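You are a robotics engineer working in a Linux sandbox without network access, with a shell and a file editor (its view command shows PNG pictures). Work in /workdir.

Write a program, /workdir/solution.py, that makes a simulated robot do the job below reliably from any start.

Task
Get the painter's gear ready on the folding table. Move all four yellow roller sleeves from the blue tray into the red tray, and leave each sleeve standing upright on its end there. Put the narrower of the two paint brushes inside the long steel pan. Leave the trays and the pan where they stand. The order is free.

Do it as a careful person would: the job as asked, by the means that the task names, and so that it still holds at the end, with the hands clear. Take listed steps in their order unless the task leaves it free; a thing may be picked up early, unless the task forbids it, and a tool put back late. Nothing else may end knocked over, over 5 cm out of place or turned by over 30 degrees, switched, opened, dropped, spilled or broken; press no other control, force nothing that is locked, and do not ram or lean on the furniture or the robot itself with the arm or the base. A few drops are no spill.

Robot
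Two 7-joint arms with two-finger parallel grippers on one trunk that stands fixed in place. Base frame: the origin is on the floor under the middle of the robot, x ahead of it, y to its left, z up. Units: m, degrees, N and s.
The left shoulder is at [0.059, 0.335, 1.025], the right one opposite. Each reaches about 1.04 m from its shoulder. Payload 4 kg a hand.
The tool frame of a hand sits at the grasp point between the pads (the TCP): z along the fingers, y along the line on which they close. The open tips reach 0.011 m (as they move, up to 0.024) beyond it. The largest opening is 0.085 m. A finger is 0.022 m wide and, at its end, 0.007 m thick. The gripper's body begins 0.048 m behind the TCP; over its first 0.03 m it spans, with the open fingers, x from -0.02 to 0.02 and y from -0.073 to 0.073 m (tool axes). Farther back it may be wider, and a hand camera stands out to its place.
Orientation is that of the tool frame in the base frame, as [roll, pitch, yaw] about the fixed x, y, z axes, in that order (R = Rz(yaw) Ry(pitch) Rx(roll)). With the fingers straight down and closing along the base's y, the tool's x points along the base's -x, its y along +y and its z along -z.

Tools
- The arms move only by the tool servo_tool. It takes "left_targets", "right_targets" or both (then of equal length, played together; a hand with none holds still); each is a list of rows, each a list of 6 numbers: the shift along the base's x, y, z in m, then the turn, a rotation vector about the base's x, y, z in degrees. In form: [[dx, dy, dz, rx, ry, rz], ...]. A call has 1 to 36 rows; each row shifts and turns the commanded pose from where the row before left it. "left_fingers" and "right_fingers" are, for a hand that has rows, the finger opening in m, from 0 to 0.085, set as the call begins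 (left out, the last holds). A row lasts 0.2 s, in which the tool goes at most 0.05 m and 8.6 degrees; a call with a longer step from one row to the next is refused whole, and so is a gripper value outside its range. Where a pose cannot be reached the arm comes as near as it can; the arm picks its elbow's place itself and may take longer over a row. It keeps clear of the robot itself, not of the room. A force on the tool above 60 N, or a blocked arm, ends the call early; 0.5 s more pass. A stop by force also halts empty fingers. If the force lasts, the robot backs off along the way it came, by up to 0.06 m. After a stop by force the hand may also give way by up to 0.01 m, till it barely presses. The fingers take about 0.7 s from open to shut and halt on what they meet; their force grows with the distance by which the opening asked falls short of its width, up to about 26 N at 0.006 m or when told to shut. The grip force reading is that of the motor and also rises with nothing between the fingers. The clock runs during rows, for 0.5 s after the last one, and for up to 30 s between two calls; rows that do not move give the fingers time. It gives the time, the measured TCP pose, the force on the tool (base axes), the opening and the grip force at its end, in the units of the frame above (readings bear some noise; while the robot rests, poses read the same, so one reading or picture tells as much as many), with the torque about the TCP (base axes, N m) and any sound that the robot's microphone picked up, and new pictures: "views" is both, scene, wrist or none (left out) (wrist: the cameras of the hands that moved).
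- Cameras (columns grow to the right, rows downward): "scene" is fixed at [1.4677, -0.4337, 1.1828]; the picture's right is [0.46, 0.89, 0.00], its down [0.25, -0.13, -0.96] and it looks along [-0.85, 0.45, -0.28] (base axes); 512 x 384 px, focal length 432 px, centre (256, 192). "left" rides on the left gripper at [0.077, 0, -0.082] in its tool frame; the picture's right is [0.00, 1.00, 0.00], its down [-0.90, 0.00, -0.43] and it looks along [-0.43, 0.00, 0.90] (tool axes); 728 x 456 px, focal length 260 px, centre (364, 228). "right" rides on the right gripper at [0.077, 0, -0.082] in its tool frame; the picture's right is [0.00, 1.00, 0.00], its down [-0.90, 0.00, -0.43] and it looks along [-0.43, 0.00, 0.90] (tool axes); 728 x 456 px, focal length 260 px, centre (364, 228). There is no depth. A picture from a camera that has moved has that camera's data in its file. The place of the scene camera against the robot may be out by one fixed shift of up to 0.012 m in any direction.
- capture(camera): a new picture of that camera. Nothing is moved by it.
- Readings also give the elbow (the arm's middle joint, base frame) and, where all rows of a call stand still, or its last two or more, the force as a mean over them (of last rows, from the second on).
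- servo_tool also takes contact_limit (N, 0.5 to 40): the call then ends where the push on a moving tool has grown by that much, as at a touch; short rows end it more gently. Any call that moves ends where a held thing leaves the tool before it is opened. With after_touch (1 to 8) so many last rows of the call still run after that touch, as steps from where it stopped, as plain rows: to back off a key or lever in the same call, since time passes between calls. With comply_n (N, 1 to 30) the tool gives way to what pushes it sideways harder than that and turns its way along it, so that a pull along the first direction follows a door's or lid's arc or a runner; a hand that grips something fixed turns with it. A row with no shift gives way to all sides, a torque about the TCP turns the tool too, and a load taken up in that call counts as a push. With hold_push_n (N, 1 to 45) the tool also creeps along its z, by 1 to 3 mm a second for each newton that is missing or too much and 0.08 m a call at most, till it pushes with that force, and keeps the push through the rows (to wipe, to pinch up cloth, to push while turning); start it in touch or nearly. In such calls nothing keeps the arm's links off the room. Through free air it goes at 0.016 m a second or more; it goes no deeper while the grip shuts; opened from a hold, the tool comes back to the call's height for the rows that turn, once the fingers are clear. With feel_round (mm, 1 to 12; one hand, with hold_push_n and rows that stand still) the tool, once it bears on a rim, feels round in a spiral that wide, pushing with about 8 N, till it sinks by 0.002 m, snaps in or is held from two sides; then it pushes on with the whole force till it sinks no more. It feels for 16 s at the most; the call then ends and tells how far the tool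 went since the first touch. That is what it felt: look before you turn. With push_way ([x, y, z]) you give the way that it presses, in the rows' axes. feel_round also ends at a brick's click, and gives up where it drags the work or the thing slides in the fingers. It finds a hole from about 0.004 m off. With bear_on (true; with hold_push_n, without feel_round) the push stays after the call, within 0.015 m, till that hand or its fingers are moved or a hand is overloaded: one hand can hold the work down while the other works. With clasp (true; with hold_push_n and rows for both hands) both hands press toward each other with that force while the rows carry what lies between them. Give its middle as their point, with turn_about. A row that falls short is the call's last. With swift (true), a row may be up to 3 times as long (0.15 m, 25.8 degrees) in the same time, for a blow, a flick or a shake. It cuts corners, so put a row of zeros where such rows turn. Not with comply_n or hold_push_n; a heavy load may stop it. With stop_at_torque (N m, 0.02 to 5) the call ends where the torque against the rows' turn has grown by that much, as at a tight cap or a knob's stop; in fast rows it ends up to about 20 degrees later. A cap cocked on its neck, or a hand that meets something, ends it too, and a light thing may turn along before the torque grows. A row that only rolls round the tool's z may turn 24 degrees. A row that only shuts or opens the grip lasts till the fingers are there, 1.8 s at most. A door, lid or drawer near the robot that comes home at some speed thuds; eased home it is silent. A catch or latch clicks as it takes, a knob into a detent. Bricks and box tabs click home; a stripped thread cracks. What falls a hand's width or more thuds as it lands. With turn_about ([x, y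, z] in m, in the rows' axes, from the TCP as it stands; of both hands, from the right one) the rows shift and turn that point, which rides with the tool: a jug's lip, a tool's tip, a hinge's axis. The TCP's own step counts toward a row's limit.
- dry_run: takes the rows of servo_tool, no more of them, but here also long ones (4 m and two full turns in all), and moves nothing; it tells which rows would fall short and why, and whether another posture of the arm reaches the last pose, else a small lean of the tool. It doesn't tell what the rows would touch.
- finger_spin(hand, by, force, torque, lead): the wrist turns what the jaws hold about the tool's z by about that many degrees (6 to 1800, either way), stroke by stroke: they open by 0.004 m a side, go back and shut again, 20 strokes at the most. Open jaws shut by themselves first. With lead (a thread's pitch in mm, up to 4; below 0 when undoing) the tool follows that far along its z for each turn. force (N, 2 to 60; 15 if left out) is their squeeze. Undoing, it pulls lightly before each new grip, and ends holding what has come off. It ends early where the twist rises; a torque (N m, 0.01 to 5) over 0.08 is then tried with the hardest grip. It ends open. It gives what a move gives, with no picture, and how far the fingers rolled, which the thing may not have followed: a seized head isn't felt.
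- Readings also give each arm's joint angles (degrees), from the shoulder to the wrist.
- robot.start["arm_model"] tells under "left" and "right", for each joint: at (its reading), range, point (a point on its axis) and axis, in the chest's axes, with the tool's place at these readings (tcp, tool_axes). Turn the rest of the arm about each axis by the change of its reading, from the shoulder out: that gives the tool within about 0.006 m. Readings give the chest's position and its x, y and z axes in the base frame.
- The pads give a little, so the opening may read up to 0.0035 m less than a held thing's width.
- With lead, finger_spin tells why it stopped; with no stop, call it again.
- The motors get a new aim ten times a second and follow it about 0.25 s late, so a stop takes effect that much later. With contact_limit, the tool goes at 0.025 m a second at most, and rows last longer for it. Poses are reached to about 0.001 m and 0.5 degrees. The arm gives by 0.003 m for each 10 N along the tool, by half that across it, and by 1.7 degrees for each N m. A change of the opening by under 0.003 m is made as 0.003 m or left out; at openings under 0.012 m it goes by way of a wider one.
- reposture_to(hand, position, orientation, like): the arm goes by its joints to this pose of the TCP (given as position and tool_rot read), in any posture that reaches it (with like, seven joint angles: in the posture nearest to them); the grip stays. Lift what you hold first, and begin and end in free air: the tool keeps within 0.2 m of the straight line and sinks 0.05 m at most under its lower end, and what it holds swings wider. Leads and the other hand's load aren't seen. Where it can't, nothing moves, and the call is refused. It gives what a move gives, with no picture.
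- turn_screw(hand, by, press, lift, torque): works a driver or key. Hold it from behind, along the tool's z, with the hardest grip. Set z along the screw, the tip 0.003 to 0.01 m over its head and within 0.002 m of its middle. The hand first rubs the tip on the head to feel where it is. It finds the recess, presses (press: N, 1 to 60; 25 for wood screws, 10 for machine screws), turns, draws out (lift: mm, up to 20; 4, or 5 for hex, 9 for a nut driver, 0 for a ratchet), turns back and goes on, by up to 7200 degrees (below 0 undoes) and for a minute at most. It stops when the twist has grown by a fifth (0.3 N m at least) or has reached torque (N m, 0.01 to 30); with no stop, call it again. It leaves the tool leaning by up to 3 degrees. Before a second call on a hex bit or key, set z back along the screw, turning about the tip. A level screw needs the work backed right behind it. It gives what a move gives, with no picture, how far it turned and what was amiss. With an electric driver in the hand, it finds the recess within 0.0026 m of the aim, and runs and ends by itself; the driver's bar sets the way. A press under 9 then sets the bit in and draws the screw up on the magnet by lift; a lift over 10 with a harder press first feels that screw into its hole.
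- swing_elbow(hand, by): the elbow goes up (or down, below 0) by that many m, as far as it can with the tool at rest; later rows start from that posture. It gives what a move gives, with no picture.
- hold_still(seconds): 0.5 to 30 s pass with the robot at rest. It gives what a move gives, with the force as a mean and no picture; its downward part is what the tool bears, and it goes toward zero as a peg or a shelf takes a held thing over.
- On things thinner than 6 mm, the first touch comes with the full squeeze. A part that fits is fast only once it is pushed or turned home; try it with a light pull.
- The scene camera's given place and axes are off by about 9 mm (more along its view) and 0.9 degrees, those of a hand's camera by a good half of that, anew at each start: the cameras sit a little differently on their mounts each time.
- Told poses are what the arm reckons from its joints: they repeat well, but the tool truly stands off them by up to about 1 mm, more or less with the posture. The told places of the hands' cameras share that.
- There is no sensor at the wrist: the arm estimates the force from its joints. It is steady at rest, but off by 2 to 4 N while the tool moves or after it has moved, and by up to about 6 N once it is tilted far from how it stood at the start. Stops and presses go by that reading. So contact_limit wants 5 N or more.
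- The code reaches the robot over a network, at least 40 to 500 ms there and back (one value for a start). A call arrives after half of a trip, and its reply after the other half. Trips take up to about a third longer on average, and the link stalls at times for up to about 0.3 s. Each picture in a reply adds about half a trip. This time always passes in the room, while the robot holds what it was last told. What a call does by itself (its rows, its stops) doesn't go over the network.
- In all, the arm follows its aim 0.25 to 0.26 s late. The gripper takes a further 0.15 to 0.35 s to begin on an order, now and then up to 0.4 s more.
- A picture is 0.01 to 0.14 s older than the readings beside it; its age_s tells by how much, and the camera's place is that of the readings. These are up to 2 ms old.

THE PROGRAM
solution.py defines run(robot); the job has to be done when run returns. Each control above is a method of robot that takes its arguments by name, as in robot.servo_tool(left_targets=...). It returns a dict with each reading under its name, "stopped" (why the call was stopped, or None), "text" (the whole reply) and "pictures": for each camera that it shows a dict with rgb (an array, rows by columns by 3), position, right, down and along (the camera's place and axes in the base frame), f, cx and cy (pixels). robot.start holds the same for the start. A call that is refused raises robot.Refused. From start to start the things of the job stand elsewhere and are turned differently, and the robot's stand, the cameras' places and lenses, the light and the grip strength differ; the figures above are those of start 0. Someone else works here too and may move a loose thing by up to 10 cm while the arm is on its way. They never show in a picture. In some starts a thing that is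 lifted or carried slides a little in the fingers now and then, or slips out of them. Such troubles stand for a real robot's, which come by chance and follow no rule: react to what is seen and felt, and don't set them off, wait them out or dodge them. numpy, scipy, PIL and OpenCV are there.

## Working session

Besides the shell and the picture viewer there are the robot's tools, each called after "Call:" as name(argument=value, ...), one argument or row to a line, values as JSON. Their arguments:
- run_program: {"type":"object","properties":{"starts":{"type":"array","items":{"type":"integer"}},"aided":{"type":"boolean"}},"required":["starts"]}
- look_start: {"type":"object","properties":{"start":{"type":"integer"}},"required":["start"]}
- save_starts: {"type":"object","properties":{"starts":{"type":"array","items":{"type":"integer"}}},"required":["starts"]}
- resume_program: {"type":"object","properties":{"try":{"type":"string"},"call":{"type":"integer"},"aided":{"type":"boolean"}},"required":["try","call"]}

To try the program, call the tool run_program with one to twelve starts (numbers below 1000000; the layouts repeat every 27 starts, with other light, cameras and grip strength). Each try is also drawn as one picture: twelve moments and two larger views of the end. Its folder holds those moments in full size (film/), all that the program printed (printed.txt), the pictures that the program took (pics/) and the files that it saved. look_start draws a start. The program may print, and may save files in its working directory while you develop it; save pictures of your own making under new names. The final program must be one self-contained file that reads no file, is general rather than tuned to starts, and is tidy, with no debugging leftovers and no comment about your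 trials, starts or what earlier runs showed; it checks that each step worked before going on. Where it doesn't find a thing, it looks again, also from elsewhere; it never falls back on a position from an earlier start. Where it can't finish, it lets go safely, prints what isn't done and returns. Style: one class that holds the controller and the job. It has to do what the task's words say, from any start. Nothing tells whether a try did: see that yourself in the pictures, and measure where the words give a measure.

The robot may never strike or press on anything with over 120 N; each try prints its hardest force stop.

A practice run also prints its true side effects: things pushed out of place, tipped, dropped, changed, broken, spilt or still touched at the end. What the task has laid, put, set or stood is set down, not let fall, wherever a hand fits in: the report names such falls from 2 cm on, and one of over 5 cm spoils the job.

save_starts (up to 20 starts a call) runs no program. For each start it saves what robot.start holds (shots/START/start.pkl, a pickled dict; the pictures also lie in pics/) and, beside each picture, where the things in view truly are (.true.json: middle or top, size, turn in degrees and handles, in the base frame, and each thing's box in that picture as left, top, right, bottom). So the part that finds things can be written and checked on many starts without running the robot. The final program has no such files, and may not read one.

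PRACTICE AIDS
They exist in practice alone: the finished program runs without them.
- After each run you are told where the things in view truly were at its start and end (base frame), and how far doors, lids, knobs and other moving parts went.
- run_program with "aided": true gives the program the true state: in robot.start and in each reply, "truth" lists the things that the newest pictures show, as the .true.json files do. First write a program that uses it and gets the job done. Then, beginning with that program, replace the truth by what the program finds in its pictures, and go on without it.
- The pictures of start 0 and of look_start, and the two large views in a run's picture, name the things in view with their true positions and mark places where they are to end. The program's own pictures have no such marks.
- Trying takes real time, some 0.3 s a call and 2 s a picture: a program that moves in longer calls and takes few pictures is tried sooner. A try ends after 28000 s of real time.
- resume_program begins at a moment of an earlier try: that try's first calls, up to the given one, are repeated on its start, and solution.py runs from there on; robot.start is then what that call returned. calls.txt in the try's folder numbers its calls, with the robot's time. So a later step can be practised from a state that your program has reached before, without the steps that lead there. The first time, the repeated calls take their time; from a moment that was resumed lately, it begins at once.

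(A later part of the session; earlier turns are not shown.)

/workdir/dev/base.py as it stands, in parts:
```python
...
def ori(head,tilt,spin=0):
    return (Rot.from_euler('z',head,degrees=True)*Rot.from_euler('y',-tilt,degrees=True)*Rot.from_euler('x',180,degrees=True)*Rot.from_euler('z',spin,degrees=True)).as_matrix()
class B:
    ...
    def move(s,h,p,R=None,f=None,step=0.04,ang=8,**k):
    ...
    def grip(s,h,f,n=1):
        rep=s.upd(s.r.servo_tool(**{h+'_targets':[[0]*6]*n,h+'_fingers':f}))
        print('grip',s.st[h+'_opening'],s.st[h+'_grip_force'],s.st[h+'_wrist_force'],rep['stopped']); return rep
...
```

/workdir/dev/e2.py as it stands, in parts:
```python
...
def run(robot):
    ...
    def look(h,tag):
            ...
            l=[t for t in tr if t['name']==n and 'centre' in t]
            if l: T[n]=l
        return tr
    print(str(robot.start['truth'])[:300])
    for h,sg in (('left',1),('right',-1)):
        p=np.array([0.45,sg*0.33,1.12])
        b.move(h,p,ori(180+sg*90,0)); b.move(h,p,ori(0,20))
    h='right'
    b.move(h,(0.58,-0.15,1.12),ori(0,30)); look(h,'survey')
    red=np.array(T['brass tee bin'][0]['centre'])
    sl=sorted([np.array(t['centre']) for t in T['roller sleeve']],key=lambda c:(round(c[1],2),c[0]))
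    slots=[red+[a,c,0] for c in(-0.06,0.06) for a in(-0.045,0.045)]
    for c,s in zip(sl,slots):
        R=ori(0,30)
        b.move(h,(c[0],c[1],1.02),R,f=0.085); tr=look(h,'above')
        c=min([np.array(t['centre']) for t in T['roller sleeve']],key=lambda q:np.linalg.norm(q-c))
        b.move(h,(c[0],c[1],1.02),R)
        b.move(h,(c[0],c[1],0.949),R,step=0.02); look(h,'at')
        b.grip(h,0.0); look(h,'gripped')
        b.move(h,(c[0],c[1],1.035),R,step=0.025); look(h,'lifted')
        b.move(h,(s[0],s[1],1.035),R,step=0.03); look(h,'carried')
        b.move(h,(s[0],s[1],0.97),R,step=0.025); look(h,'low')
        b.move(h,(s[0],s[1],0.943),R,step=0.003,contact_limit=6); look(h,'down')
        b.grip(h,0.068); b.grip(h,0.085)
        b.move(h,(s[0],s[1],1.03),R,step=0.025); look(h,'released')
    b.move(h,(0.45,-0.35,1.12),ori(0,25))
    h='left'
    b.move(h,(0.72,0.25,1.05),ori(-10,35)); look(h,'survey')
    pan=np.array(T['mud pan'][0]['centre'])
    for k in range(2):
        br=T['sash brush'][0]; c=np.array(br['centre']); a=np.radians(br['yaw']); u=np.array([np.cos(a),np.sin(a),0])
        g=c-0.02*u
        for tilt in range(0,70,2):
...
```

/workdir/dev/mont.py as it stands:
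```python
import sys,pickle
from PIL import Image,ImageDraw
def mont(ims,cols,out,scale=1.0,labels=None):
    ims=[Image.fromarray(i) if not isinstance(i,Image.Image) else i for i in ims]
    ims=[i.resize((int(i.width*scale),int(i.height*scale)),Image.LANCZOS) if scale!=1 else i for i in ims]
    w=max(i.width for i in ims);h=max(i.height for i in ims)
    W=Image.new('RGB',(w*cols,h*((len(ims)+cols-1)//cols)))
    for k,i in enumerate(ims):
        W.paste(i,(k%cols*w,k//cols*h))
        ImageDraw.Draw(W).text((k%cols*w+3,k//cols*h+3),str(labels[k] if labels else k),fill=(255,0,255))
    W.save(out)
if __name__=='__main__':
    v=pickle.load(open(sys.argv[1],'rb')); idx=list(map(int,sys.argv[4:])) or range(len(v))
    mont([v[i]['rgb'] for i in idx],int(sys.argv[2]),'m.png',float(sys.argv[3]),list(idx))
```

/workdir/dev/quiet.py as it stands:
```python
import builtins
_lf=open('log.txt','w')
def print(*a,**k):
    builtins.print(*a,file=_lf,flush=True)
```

Call:
run_program(
  starts=[1,3,4,5,6,7,8,9,10,11,13,14],
  aided=true,
)

```text
start 1: the program ran to its end; ended at 144 s after 106 calls; force stops 0; side effects: none; picture: runs/005_start1/film.png
truly, at the start (base frame, m): roller sleeve middle [0.595, -0.11, 0.859], turned 0.0 degrees; brass tee bin top [0.64, -0.33, 0.744], turned 0.0 degrees; roller sleeve middle [0.595, 0.01, 0.859], turned 0.0 degrees; roller sleeve middle [0.685, -0.11, 0.859], turned 0.0 degrees; roller sleeve middle [0.685, 0.01, 0.859], turned 0.0 degrees; sash brush middle [0.898, 0.165, 0.748], turned 150.0 degrees; mud pan middle [0.63, 0.28, 0.78], turned 90.0 degrees; brass tee bin middle [0.64, -0.33, 0.77], turned 0.0 degrees; copper elbow bin middle [0.64, -0.05, 0.77], turned 0.0 degrees
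truly, at the end (base frame, m): roller sleeve middle [0.597, -0.391, 0.859], turned 0.0 degrees; brass tee bin top [0.64, -0.33, 0.744], turned 0.0 degrees; roller sleeve middle [0.596, -0.271, 0.859], turned 0.0 degrees; roller sleeve middle [0.685, -0.389, 0.859], turned 0.0 degrees; roller sleeve middle [0.689, -0.269, 0.859], turned 0.0 degrees; sash brush middle [0.626, 0.279, 0.752], turned 87.0 degrees; mud pan middle [0.631, 0.28, 0.78], turned 90.0 degrees; copper elbow bin middle [0.64, -0.05, 0.77], turned 0.0 degrees; brass tee bin middle [0.64, -0.33, 0.77], turned 0.0 degrees; wide paint brush middle [0.904, -0.032, 0.748], turned 168.0 degrees

start 3: the program ran to its end; ended at 160 s after 106 calls; force stops 0; side effects: none; picture: runs/005_start3/film.png
truly, at the start (base frame, m): roller sleeve middle [0.595, -0.01, 0.859], turned 0.0 degrees; brass tee bin top [0.64, -0.23, 0.744], turned 0.0 degrees; roller sleeve middle [0.595, 0.11, 0.859], turned 0.0 degrees; roller sleeve middle [0.685, -0.01, 0.859], turned 0.0 degrees; roller sleeve middle [0.685, 0.11, 0.859], turned 0.0 degrees; sash brush middle [0.898, 0.265, 0.748], turned 150.0 degrees; mud pan middle [0.63, 0.38, 0.78], turned 90.0 degrees; brass tee bin middle [0.64, -0.23, 0.77], turned 0.0 degrees; copper elbow bin middle [0.64, 0.05, 0.77], turned 0.0 degrees
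truly, at the end (base frame, m): roller sleeve middle [0.598, -0.291, 0.859], turned 0.0 degrees; roller sleeve middle [0.598, -0.17, 0.859], turned 0.0 degrees; roller sleeve middle [0.689, -0.289, 0.859], turned 0.0 degrees; roller sleeve middle [0.689, -0.17, 0.859], turned 0.0 degrees; sash brush middle [0.63, 0.379, 0.752], turned 90.0 degrees; mud pan middle [0.63, 0.38, 0.78], turned 90.0 degrees; copper elbow bin middle [0.64, 0.05, 0.77], turned 0.0 degrees; wide paint brush middle [0.904, 0.068, 0.748], turned 168.0 degrees; brass tee bin middle [0.64, -0.23, 0.77], turned 0.0 degrees
truly, parts that move: left nail slides from 0 (shut) to 26 (open) mm: 0 at the start, 0 to 0 on the way, 0 at the end; heat pump remote power button slides from 0 (shut) to 3 (open) mm: -0 at the start, -0 to -0 on the way, -0 at the end

start 4: the program ran to its end; ended at 157 s after 106 calls; force stops 0; side effects: none; picture: runs/005_start4/film.png
truly, at the start (base frame, m): roller sleeve middle [0.595, -0.06, 0.859], turned 0.0 degrees; brass tee bin top [0.64, -0.28, 0.744], turned 0.0 degrees; roller sleeve middle [0.595, 0.06, 0.859], turned 0.0 degrees; roller sleeve middle [0.685, -0.06, 0.859], turned 0.0 degrees; roller sleeve middle [0.685, 0.06, 0.859], turned 0.0 degrees; sash brush middle [0.898, 0.215, 0.748], turned 150.0 degrees; mud pan middle [0.63, 0.33, 0.78], turned 90.0 degrees; brass tee bin middle [0.64, -0.28, 0.77], turned 0.0 degrees
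truly, at the end (base frame, m): roller sleeve middle [0.598, -0.341, 0.859], turned 0.0 degrees; brass tee bin top [0.64, -0.28, 0.744], turned 0.0 degrees; roller sleeve middle [0.595, -0.22, 0.859], turned 0.0 degrees; roller sleeve middle [0.686, -0.341, 0.859], turned 0.0 degrees; roller sleeve middle [0.688, -0.22, 0.859], turned 0.0 degrees; sash brush middle [0.626, 0.329, 0.752], turned 88.0 degrees; mud pan middle [0.63, 0.33, 0.78], turned 90.0 degrees; copper elbow bin middle [0.64, 0.0, 0.77], turned 0.0 degrees; brass tee bin middle [0.64, -0.28, 0.77], turned 0.0 degrees; wide paint brush middle [0.904, 0.018, 0.748], turned 168.0 degrees
truly, parts that move: left nail slides from 0 (shut) to 26 (open) mm: 0 at the start, 0 to 0 on the way, 0 at the end; heat pump remote power button slides from 0 (shut) to 3 (open) mm: -0 at the start, -0 to -0 on the way, -0 at the end

start 5: the program ran to its end; ended at 123 s after 106 calls; force stops 0; side effects: none; picture: runs/005_start5/film.png
truly, at the start (base frame, m): roller sleeve middle [0.595, -0.01, 0.859], turned 0.0 degrees; brass tee bin top [0.64, -0.23, 0.744], turned 0.0 degrees; roller sleeve middle [0.595, 0.11, 0.859], turned 0.0 degrees; roller sleeve middle [0.685, -0.01, 0.859], turned 0.0 degrees; roller sleeve middle [0.685, 0.11, 0.859], turned 0.0 degrees; sash brush middle [0.898, 0.265, 0.748], turned 150.0 degrees; mud pan middle [0.63, 0.38, 0.78], turned 90.0 degrees; brass tee bin middle [0.64, -0.23, 0.77], turned 0.0 degrees; copper elbow bin middle [0.64, 0.05, 0.77], turned 0.0 degrees
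truly, at the end (base frame, m): roller sleeve middle [0.595, -0.29, 0.859], turned 0.0 degrees; roller sleeve middle [0.599, -0.168, 0.859], turned 0.0 degrees; roller sleeve middle [0.685, -0.29, 0.859], turned 0.0 degrees; roller sleeve middle [0.688, -0.169, 0.859], turned 0.0 degrees; sash brush middle [0.631, 0.379, 0.752], turned 90.0 degrees; mud pan middle [0.63, 0.38, 0.78], turned 90.0 degrees; copper elbow bin middle [0.64, 0.05, 0.77], turned 0.0 degrees; wide paint brush middle [0.904, 0.068, 0.748], turned 168.0 degrees; brass tee bin middle [0.64, -0.23, 0.77], turned 0.0 degrees
truly, parts that move: heat pump remote power button slides from 0 (shut) to 3 (open) mm: -0 at the start, -0 to -0 on the way, -0 at the end; heat pump remote warmer button slides from 0 (shut) to 3 (open) mm: -0 at the start, -0 to -0 on the way, -0 at the end; heat pump remote cooler button slides from 0 (shut) to 3 (open) mm: -0 at the start, -0 to -0 on the way, -0 at the end

start 6: the program ran to its end; ended at 173 s after 106 calls; force stops 0; side effects: none; picture: runs/005_start6/film.png
truly, at the start (base frame, m): roller sleeve middle [0.595, -0.16, 0.859], turned 0.0 degrees; brass tee bin top [0.64, -0.38, 0.744], turned 0.0 degrees; roller sleeve middle [0.595, -0.04, 0.859], turned 0.0 degrees; roller sleeve middle [0.685, -0.16, 0.859], turned 0.0 degrees; roller sleeve middle [0.685, -0.04, 0.859], turned 0.0 degrees; sash brush middle [0.898, 0.115, 0.748], turned 150.0 degrees; mud pan middle [0.63, 0.23, 0.78], turned 90.0 degrees; brass tee bin middle [0.64, -0.38, 0.77], turned 0.0 degrees; copper elbow bin middle [0.64, -0.1, 0.77], turned 0.0 degrees
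truly, at the end (base frame, m): roller sleeve middle [0.597, -0.441, 0.859], turned 0.0 degrees; brass tee bin top [0.64, -0.38, 0.744], turned 0.0 degrees; roller sleeve middle [0.596, -0.322, 0.859], turned 0.0 degrees; roller sleeve middle [0.688, -0.44, 0.859], turned 0.0 degrees; roller sleeve middle [0.686, -0.319, 0.859], turned 0.0 degrees; sash brush middle [0.629, 0.228, 0.752], turned 91.0 degrees; mud pan middle [0.63, 0.23, 0.78], turned 90.0 degrees; copper elbow bin middle [0.64, -0.1, 0.77], turned 0.0 degrees; brass tee bin middle [0.64, -0.38, 0.77], turned 0.0 degrees; wide paint brush middle [0.904, -0.082, 0.748], turned 168.0 degrees
truly, parts that move: heat pump remote power button slides from 0 (shut) to 3 (open) mm: -0 at the start, -0 to -0 on the way, -0 at the end; heat pump remote warmer button slides from 0 (shut) to 3 (open) mm: -0 at the start, -0 to -0 on the way, -0 at the end

start 7: the program ran to its end; ended at 131 s after 106 calls; force stops 0; side effects: none; picture: runs/005_start7/film.png
truly, at the start (base frame, m): roller sleeve middle [0.595, -0.11, 0.859], turned 0.0 degrees; brass tee bin top [0.64, -0.33, 0.744], turned 0.0 degrees; roller sleeve middle [0.595, 0.01, 0.859], turned 0.0 degrees; roller sleeve middle [0.685, -0.11, 0.859], turned 0.0 degrees; roller sleeve middle [0.685, 0.01, 0.859], turned 0.0 degrees; sash brush middle [0.898, 0.165, 0.748], turned 150.0 degrees; mud pan middle [0.63, 0.28, 0.78], turned 90.0 degrees; brass tee bin middle [0.64, -0.33, 0.77], turned 0.0 degrees; copper elbow bin middle [0.64, -0.05, 0.77], turned 0.0 degrees
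truly, at the end (base frame, m): roller sleeve middle [0.6, -0.391, 0.859], turned 0.0 degrees; brass tee bin top [0.64, -0.33, 0.744], turned 0.0 degrees; roller sleeve middle [0.596, -0.269, 0.859], turned 0.0 degrees; roller sleeve middle [0.687, -0.39, 0.859], turned 0.0 degrees; roller sleeve middle [0.69, -0.27, 0.859], turned 0.0 degrees; sash brush middle [0.63, 0.279, 0.752], turned 90.0 degrees; mud pan middle [0.63, 0.28, 0.78], turned 90.0 degrees; copper elbow bin middle [0.64, -0.05, 0.77], turned 0.0 degrees; brass tee bin middle [0.64, -0.33, 0.77], turned 0.0 degrees; wide paint brush middle [0.904, -0.032, 0.748], turned 168.0 degrees

start 8: the program ran to its end; ended at 116 s after 106 calls; force stops 0; side effects: none; picture: runs/005_start8/film.png
truly, at the start (base frame, m): roller sleeve middle [0.595, -0.11, 0.859], turned 0.0 degrees; brass tee bin top [0.64, -0.33, 0.744], turned 0.0 degrees; roller sleeve middle [0.595, 0.01, 0.859], turned 0.0 degrees; roller sleeve middle [0.685, -0.11, 0.859], turned 0.0 degrees; roller sleeve middle [0.685, 0.01, 0.859], turned 0.0 degrees; sash brush middle [0.898, 0.165, 0.748], turned 150.0 degrees; mud pan middle [0.63, 0.28, 0.78], turned 90.0 degrees; brass tee bin middle [0.64, -0.33, 0.77], turned 0.0 degrees; copper elbow bin middle [0.64, -0.05, 0.77], turned 0.0 degrees
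truly, at the end (base frame, m): roller sleeve middle [0.596, -0.389, 0.859], turned 0.0 degrees; brass tee bin top [0.64, -0.33, 0.744], turned 0.0 degrees; roller sleeve middle [0.596, -0.271, 0.859], turned 0.0 degrees; roller sleeve middle [0.687, -0.389, 0.859], turned 0.0 degrees; roller sleeve middle [0.687, -0.271, 0.859], turned 0.0 degrees; sash brush middle [0.63, 0.279, 0.752], turned 90.0 degrees; mud pan middle [0.631, 0.28, 0.78], turned 90.0 degrees; copper elbow bin middle [0.64, -0.05, 0.77], turned 0.0 degrees; brass tee bin middle [0.64, -0.33, 0.77], turned 0.0 degrees; wide paint brush middle [0.904, -0.032, 0.748], turned 168.0 degrees

start 9: the program crashed; ended at 14 s after 6 calls; force stops 0; side effects: none; picture: runs/005_start9/film.png
truly, at the start (base frame, m): roller sleeve middle [0.595, -0.21, 0.859], turned 0.0 degrees; brass tee bin top [0.64, -0.43, 0.744], turned 0.0 degrees; roller sleeve middle [0.595, -0.09, 0.859], turned 0.0 degrees; roller sleeve middle [0.685, -0.21, 0.859], turned 0.0 degrees; roller sleeve middle [0.685, -0.09, 0.859], turned 0.0 degrees; sash brush middle [0.898, 0.065, 0.748], turned 150.0 degrees; mud pan middle [0.63, 0.18, 0.78], turned 90.0 degrees; brass tee bin middle [0.64, -0.43, 0.77], turned 0.0 degrees; copper elbow bin middle [0.64, -0.15, 0.77], turned 0.0 degrees
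truly, at the end (base frame, m): roller sleeve middle [0.595, -0.21, 0.859], turned 0.0 degrees; brass tee bin top [0.64, -0.43, 0.744], turned 0.0 degrees; roller sleeve middle [0.595, -0.09, 0.859], turned 0.0 degrees; roller sleeve middle [0.685, -0.21, 0.859], turned 0.0 degrees; roller sleeve middle [0.685, -0.09, 0.859], turned 0.0 degrees; sash brush middle [0.898, 0.065, 0.748], turned 150.0 degrees; mud pan middle [0.63, 0.18, 0.78], turned 90.0 degrees; copper elbow bin middle [0.64, -0.15, 0.77], turned 0.0 degrees
Traceback (most recent call last):
  File "solution.py", line 60, in run
    red=np.array(T['brass tee bin'][0]['centre'])
                 ~^^^^^^^^^^^^^^^^^
KeyError: 'brass tee bin'

start 10: the program ran to its end; ended at 135 s after 106 calls; force stops 0; side effects: none; picture: runs/005_start10/film.png
truly, at the start (base frame, m): roller sleeve middle [0.595, -0.11, 0.859], turned 0.0 degrees; brass tee bin top [0.64, -0.33, 0.744], turned 0.0 degrees; roller sleeve middle [0.595, 0.01, 0.859], turned 0.0 degrees; roller sleeve middle [0.685, -0.11, 0.859], turned 0.0 degrees; roller sleeve middle [0.685, 0.01, 0.859], turned 0.0 degrees; sash brush middle [0.898, 0.165, 0.748], turned 150.0 degrees; mud pan middle [0.63, 0.28, 0.78], turned 90.0 degrees; brass tee bin middle [0.64, -0.33, 0.77], turned 0.0 degrees; copper elbow bin middle [0.64, -0.05, 0.77], turned 0.0 degrees
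truly, at the end (base frame, m): roller sleeve middle [0.597, -0.387, 0.859], turned 0.0 degrees; brass tee bin top [0.64, -0.33, 0.744], turned 0.0 degrees; roller sleeve middle [0.595, -0.27, 0.859], turned 0.0 degrees; roller sleeve middle [0.686, -0.39, 0.859], turned 0.0 degrees; roller sleeve middle [0.686, -0.27, 0.859], turned 0.0 degrees; sash brush middle [0.63, 0.28, 0.752], turned 90.0 degrees; mud pan middle [0.63, 0.28, 0.78], turned 90.0 degrees; copper elbow bin middle [0.64, -0.05, 0.77], turned 0.0 degrees; brass tee bin middle [0.64, -0.33, 0.77], turned 0.0 degrees; wide paint brush middle [0.904, -0.032, 0.748], turned 168.0 degrees
truly, parts that move: heat pump remote power button slides from 0 (shut) to 3 (open) mm: -0 at the start, -0 to -0 on the way, -0 at the end

start 11: the program ran to its end; ended at 129 s after 106 calls; force stops 0; side effects: none; picture: runs/005_start11/film.png
truly, at the start (base frame, m): roller sleeve middle [0.595, -0.11, 0.859], turned 0.0 degrees; brass tee bin top [0.64, -0.33, 0.744], turned 0.0 degrees; roller sleeve middle [0.595, 0.01, 0.859], turned 0.0 degrees; roller sleeve middle [0.685, -0.11, 0.859], turned 0.0 degrees; roller sleeve middle [0.685, 0.01, 0.859], turned 0.0 degrees; sash brush middle [0.898, 0.165, 0.748], turned 150.0 degrees; mud pan middle [0.63, 0.28, 0.78], turned 90.0 degrees; brass tee bin middle [0.64, -0.33, 0.77], turned 0.0 degrees; copper elbow bin middle [0.64, -0.05, 0.77], turned 0.0 degrees
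truly, at the end (base frame, m): roller sleeve middle [0.598, -0.391, 0.859], turned 0.0 degrees; brass tee bin top [0.64, -0.33, 0.744], turned 0.0 degrees; roller sleeve middle [0.598, -0.268, 0.859], turned 0.0 degrees; roller sleeve middle [0.689, -0.389, 0.859], turned 0.0 degrees; roller sleeve middle [0.69, -0.268, 0.859], turned 0.0 degrees; sash brush middle [0.631, 0.28, 0.752], turned 89.0 degrees; mud pan middle [0.631, 0.28, 0.78], turned 90.0 degrees; copper elbow bin middle [0.64, -0.05, 0.77], turned 0.0 degrees; brass tee bin middle [0.64, -0.33, 0.77], turned 0.0 degrees; wide paint brush middle [0.904, -0.032, 0.748], turned 168.0 degrees

start 13: the program ran to its end; ended at 128 s after 106 calls; force stops 0; side effects: none; picture: runs/005_start13/film.png
truly, at the start (base frame, m): roller sleeve middle [0.595, -0.06, 0.859], turned 0.0 degrees; brass tee bin top [0.64, -0.28, 0.744], turned 0.0 degrees; roller sleeve middle [0.595, 0.06, 0.859], turned 0.0 degrees; roller sleeve middle [0.685, -0.06, 0.859], turned 0.0 degrees; roller sleeve middle [0.685, 0.06, 0.859], turned 0.0 degrees; sash brush middle [0.898, 0.215, 0.748], turned 150.0 degrees; mud pan middle [0.63, 0.33, 0.78], turned 90.0 degrees; brass tee bin middle [0.64, -0.28, 0.77], turned 0.0 degrees; copper elbow bin middle [0.64, 0.0, 0.77], turned 0.0 degrees
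truly, at the end (base frame, m): roller sleeve middle [0.596, -0.34, 0.859], turned 0.0 degrees; brass tee bin top [0.64, -0.28, 0.744], turned 0.0 degrees; roller sleeve middle [0.597, -0.219, 0.859], turned 0.0 degrees; roller sleeve middle [0.686, -0.341, 0.859], turned 0.0 degrees; roller sleeve middle [0.685, -0.221, 0.859], turned 0.0 degrees; sash brush middle [0.63, 0.33, 0.752], turned 90.0 degrees; mud pan middle [0.63, 0.33, 0.78], turned 90.0 degrees; copper elbow bin middle [0.64, 0.0, 0.77], turned 0.0 degrees; brass tee bin middle [0.64, -0.28, 0.77], turned 0.0 degrees; wide paint brush middle [0.904, 0.018, 0.748], turned 168.0 degrees
truly, parts that move: left nail slides from 0 (shut) to 26 (open) mm: 0 at the start, 0 to 0 on the way, 0 at the end; heat pump remote power button slides from 0 (shut) to 3 (open) mm: -0 at the start, -0 to -0 on the way, -0 at the end

start 14: the program ran to its end; ended at 142 s after 106 calls; force stops 0; side effects: none; picture: runs/005_start14/film.png
truly, at the start (base frame, m): roller sleeve middle [0.595, -0.11, 0.859], turned 0.0 degrees; brass tee bin top [0.64, -0.33, 0.744], turned 0.0 degrees; roller sleeve middle [0.595, 0.01, 0.859], turned 0.0 degrees; roller sleeve middle [0.685, -0.11, 0.859], turned 0.0 degrees; roller sleeve middle [0.685, 0.01, 0.859], turned 0.0 degrees; sash brush middle [0.898, 0.165, 0.748], turned 150.0 degrees; mud pan middle [0.63, 0.28, 0.78], turned 90.0 degrees; brass tee bin middle [0.64, -0.33, 0.77], turned 0.0 degrees; copper elbow bin middle [0.64, -0.05, 0.77], turned 0.0 degrees
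truly, at the end (base frame, m): roller sleeve middle [0.597, -0.389, 0.859], turned 0.0 degrees; brass tee bin top [0.64, -0.33, 0.744], turned 0.0 degrees; roller sleeve middle [0.599, -0.271, 0.859], turned 0.0 degrees; roller sleeve middle [0.686, -0.39, 0.859], turned 0.0 degrees; roller sleeve middle [0.686, -0.269, 0.859], turned 0.0 degrees; sash brush middle [0.627, 0.28, 0.752], turned 89.0 degrees; mud pan middle [0.63, 0.28, 0.78], turned 90.0 degrees; copper elbow bin middle [0.64, -0.05, 0.77], turned 0.0 degrees; brass tee bin middle [0.64, -0.33, 0.77], turned 0.0 degrees; wide paint brush middle [0.904, -0.032, 0.748], turned 168.0 degrees
truly, parts that move: heat pump remote power button slides from 0 (shut) to 3 (open) mm: -0 at the start, -0 to -0 on the way, -0 at the end
```

```bash
cd /workdir; grep -l SOUND runs/005*/log.txt; cat > dev/an.py <<'E'
import pickle,glob,numpy as np
for d in sorted(glob.glob('runs/00[45]_*')):
    try: V=pickle.load(open(d+'/views.pkl','rb'))
    except Exception: continue
    out=[]
    for v in V:
        if v['tag'] in('gripped','lifted','carried','low','down'):
            nm='roller sleeve' if v['hand']=='right' else 'sash brush'
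            c=[t for t in v['truth'] if t['name']==nm]
            if not c: continue
            t=min(c,key=lambda t:np.linalg.norm(np.array(t['centre'])[:2]-v['tcp'][:2]))
            rel=v['R'].T@(np.array(t['centre'])-v['tcp'])
            if v['tag']=='gripped': r0=rel
            if np.linalg.norm(rel-r0)>0.0035 or t['tilt']>1: out.append((v['hand'][0],v['tag'],np.round((rel-r0)*1000).tolist(),t['tilt']))
    print(d,out)
E
python3 dev/an.py; grep -h "^grip 0.05" runs/005*/log.txt | awk '{print $2,$3}' | sort | uniq | awk 'NR%4==0' | tr '\n' ';'; sed -n 8,30p runs/005_start7/log.txt | grep -v LOOK | cut -c1-220
```

```text
runs/004_start0 [('r', 'carried', [-4.0, 1.0, 8.0], 0), ('r', 'low', [-3.0, 0.0, 8.0], 0), ('r', 'down', [-4.0, -0.0, 8.0], 1), ('r', 'carried', [-4.0, 0.0, 5.0], 0), ('r', 'low', [-3.0, -1.0, 6.0], 0), ('r', 'down', [-4.0, -0.0, 6.0], 0)]
runs/004_start12 []
runs/004_start2 []
runs/005_start1 []
runs/005_start10 []
runs/005_start11 []
runs/005_start13 []
runs/005_start14 []
runs/005_start3 [('r', 'carried', [-1.0, 1.0, 3.0], 0), ('r', 'low', [-1.0, -0.0, 3.0], 0), ('r', 'down', [-2.0, 0.0, 3.0], 0), ('l', 'lifted', [-1.0, -0.0, 2.0], 4), ('l', 'carried', [-1.0, 0.0, 2.0], 3), ('l', 'low', [-1.0, 1.0, 1.0], 4), ('l', 'down', [-1.0, 1.0, 2.0], 4)]
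runs/005_start4 []
runs/005_start5 []
runs/005_start6 [('r', 'carried', [-2.0, 2.0, 6.0], 0), ('r', 'low', [-3.0, 1.0, 6.0], 0), ('r', 'down', [-3.0, 2.0, 6.0], 0)]
runs/005_start7 [('r', 'carried', [-6.0, -1.0, 9.0], 1), ('r', 'low', [-5.0, -0.0, 8.0], 1), ('r', 'down', [-5.0, 0.0, 9.0], 1)]
runs/005_start8 []
right at [ 0.596  -0.1086  1.0209] err mm [1.  1.4 0.9] deg 0.37 [2.5, 27.0, -41.3, 91.5, 47.4, 51.1, -62.2] F [0.8, 0.8, -1.7] T [-0.29, -0.03, -0.16] o 0.0853 0.0 t 16.9
right at [ 0.5952 -0.1106  1.0195] err mm [ 0.2 -0.6 -0.5] deg 0.46 [2.3, 26.8, -41.1, 92.2, 47.5, 50.3, -62.9] F [1.4, 1.3, -1.2] T [-0.3, 0.12, -0.1] o 0.0853 0.0 t 18.8
right at [ 0.5943 -0.1094  0.9484] err mm [-0.7  0.6 -0.6] deg 0.45 [6.4, 31.0, -35.1, 98.7, 54.7, 41.8, -71.6] F [0.6, 2.0, -1.1] T [-0.41, -0.03, -0.11] o 0.0853 0.0 t 20.2
grip 0.0275 34.9 [0.5, 1.4, -0.4] None
right at [ 0.5945 -0.1102  1.0346] err mm [-0.5 -0.2 -0.4] deg 0.1 [1.6, 26.0, -42.1, 90.3, 45.4, 52.4, -60.2] F [0.4, 1.3, -0.9] T [-0.16, 0.05, -0.17] o 0.0275 32.7 t 25.0
right at [ 0.5953 -0.3896  1.0349] err mm [ 0.3  0.4 -0.1] deg 0.2 [-49.2, 21.9, -54.5, 99.7, 27.1, 38.9, -15.4] F [1.2, 1.3, -1.4] T [-0.34, -0.05, -0.15] o 0.0275 32.3 t 27.9
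right at [ 0.5937 -0.39    0.9692] err mm [-1.3  0.  -0.8] deg 0.1 [-42.7, 25.0, -45.7, 107.2, 34.1, 27.8, -22.1] F [-0.4, 1.9, -0.7] T [-0.35, -0.05, 0.0] o 0.0275 32.7 t 29.5
stopped stopped in row 9 (right hand): the force on the tool changed by as much as was asked; the commanded pose now lies on the row's line, as far along as the tool got
right at [ 0.5959 -0.3895  0.9494] err mm [0.9 0.5 6.4] deg 0.45 [-38.6, 25.8, -40.9, 109.0, 37.1, 24.2, -25.7] F [-0.1, 2.6, -2.3] T [-0.35, -0.17, -0.17] o 0.0275 32.9 t 32.4
grip 0.068 0.0 [-0.1, 2.5, -1.4] None
grip 0.0853 0.0 [0.0, 2.4, -1.4] None
right at [ 0.5941 -0.3898  1.03  ] err mm [-0.9  0.2  0. ] deg 0.28 [-47.3, 21.3, -51.7, 100.3, 25.9, 38.0, -14.4] F [-0.6, 2.2, -1.3] T [-0.36, -0.12, -0.27] o 0.0853 0.1 t 36.8
right at [ 0.6866 -0.1089  1.0195] err mm [ 1.6  1.1 -0.5] deg 0.14 [5.4, 36.2, -35.5, 75.2, 44.8, 53.8, -51.7] F [0.4, 1.5, -1.5] T [-0.28, -0.13, 0.02] o 0.0853 0.0 t 39.3
right at [ 0.6843 -0.1108  1.0204] err mm [-0.7 -0.8  0.4] deg 0.4 [5.0, 35.7, -35.6, 76.0, 44.8, 53.2, -51.8] F [0.5, 1.4, -1.9] T [-0.15, 0.07, -0.14] o 0.0853 0.0 t 40.4
```

```bash
cd /workdir; grep -h "^grip 0.0[0-5]" runs/005*/log.txt | awk '{print $2,$3}' | tr '\n' ';'; python3 dev/mont.py runs/005_start7/views.pkl 2 0.9 2 3 5 8 37 38 41 43
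```

```text
0.0304 20.7;0.0283 28.1;0.0293 29.8;0.0281 30.4;0.0221 31.2;0.03 0.0;0.0297 23.9;0.0333 18.7;0.03 21.2;0.029 23.1;0.0221 25.1;0.0297 0.0;0.03 17.8;0.0281 30.3;0.0316 18.6;0.03 17.3;0.0221 30.9;0.0295 0.1;0.0293 23.4;0.0289 25.8;0.0365 5.3;0.0346 14.7;0.022 27.7;0.03 0.1;0.0273 39.0;0.0348 11.4;0.0351 33.3;0.0268 41.1;0.0221 42.9;0.0299 0.1;0.0288 31.1;0.0308 14.0;0.0308 28.6;0.0316 13.9;0.022 31.9;0.03 0.0;0.0324 21.7;0.0304 19.8;0.0304 21.1;0.0308 22.8;0.0218 24.2;0.03 0.1;0.0276 36.4;0.028 27.7;0.0272 36.9;0.0288 36.6;0.022 38.6;0.03 0.1;0.0365 13.7;0.0323 26.2;0.0288 28.0;0.036 3.5;0.0221 31.4;0.0301 0.1;0.0275 34.9;0.0285 27.4;0.0275 34.6;0.0272 39.2;0.022 38.8;0.03 0.1;0.0293 24.3;0.0308 16.1;0.0351 11.2;0.0284 26.5;0.022 26.6;0.03 0.2;
```

View /workdir/m.png

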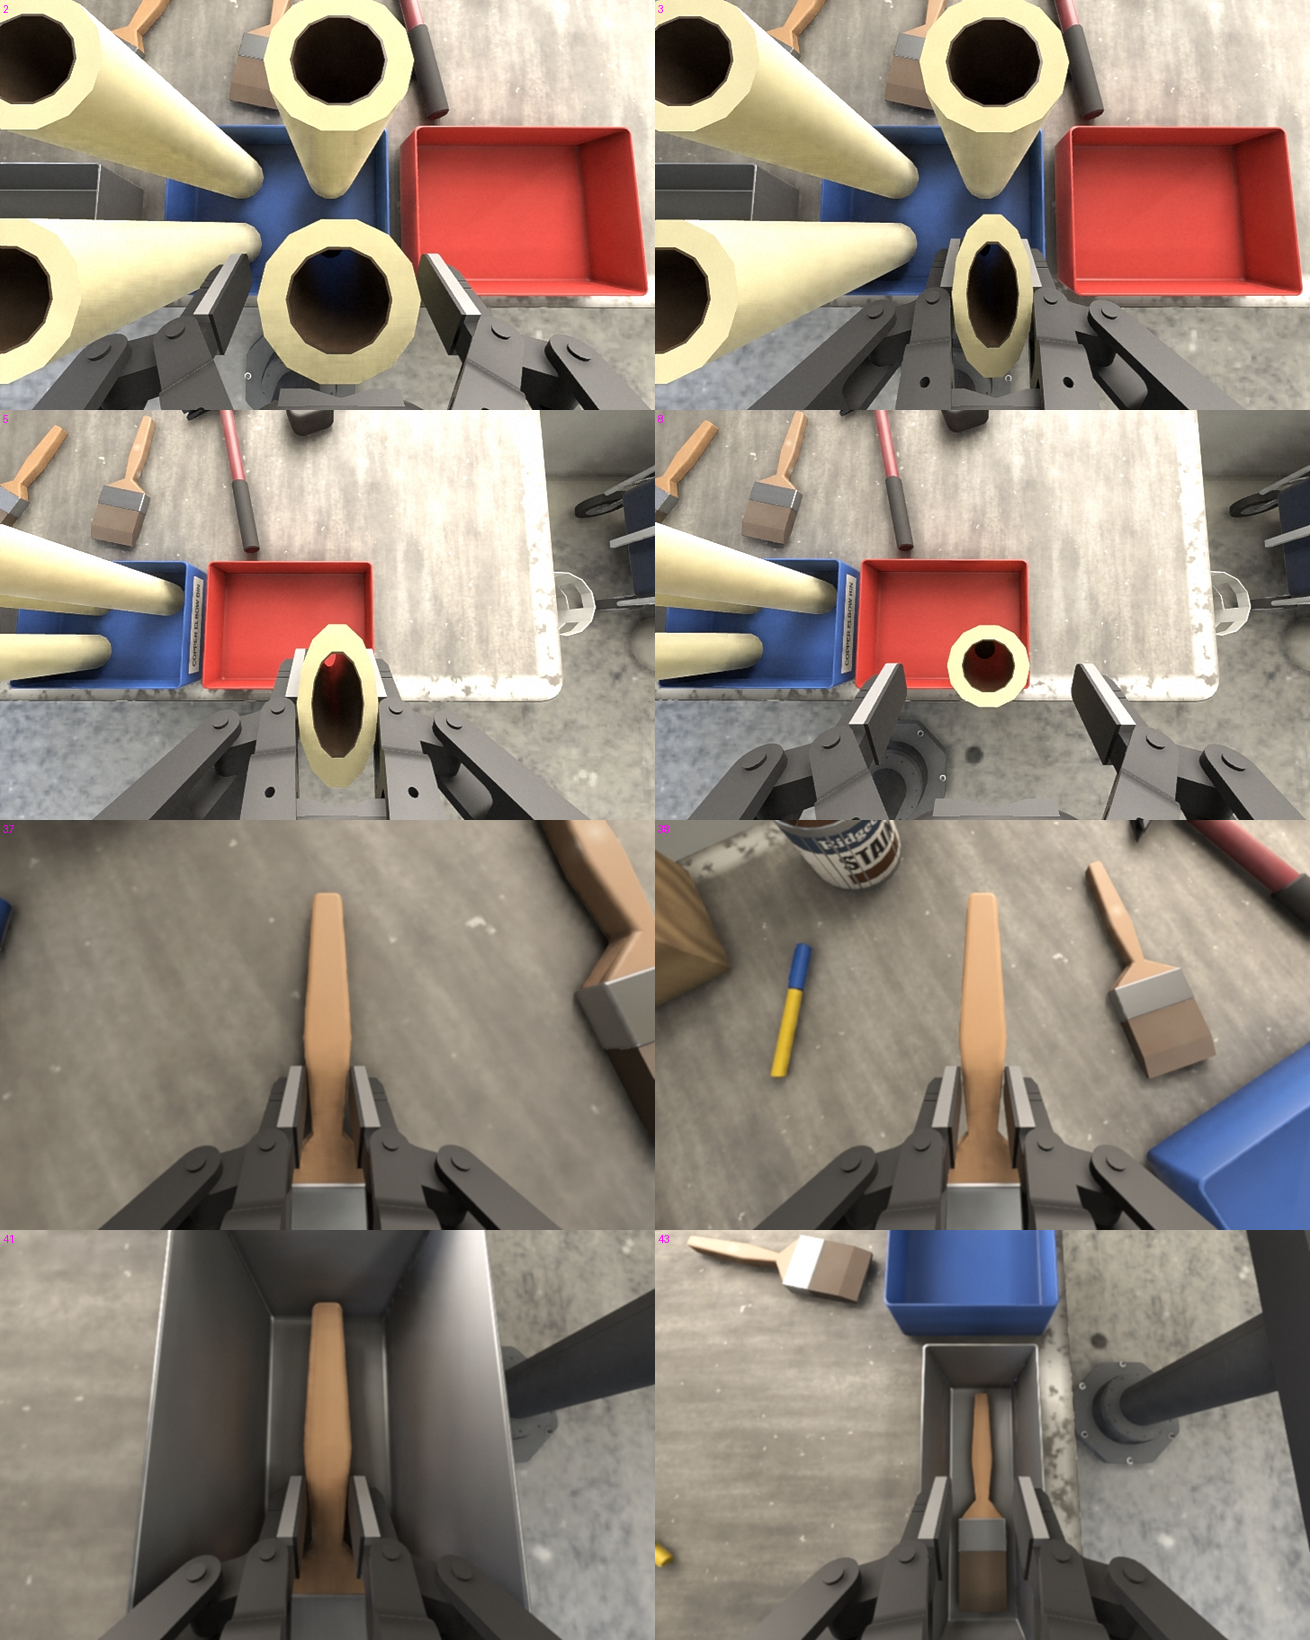

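```bash
cd /workdir; python3 - <<'E'
s=open('dev/e2.py').read()
s=s.replace("b.move(h,(0.58,-0.15,1.12),ori(0,30)); look(h,'survey')","b.move(h,(0.58,-0.3,1.12),ori(0,30)); look(h,'survey'); b.move(h,(0.58,-0.1,1.12),ori(0,30)); look(h,'survey')")
s=s.replace("b.grip(h,0.0); look(h,'gripped')","""if s is slots[0]:
            for o in (0.058,0.054,0.05,0.046): b.grip(h,o,5)
        b.grip(h,0.042,5); look(h,'gripped')""")
s=s.replace("; look(h,'at')","").replace("; look(h,'low')","").replace("; look(h,'released')","")
open('dev/e2.py','w').write(s)
E
cat dev/quiet.py dev/base.py dev/e2.py > solution.py
```

```text
(no output)
```

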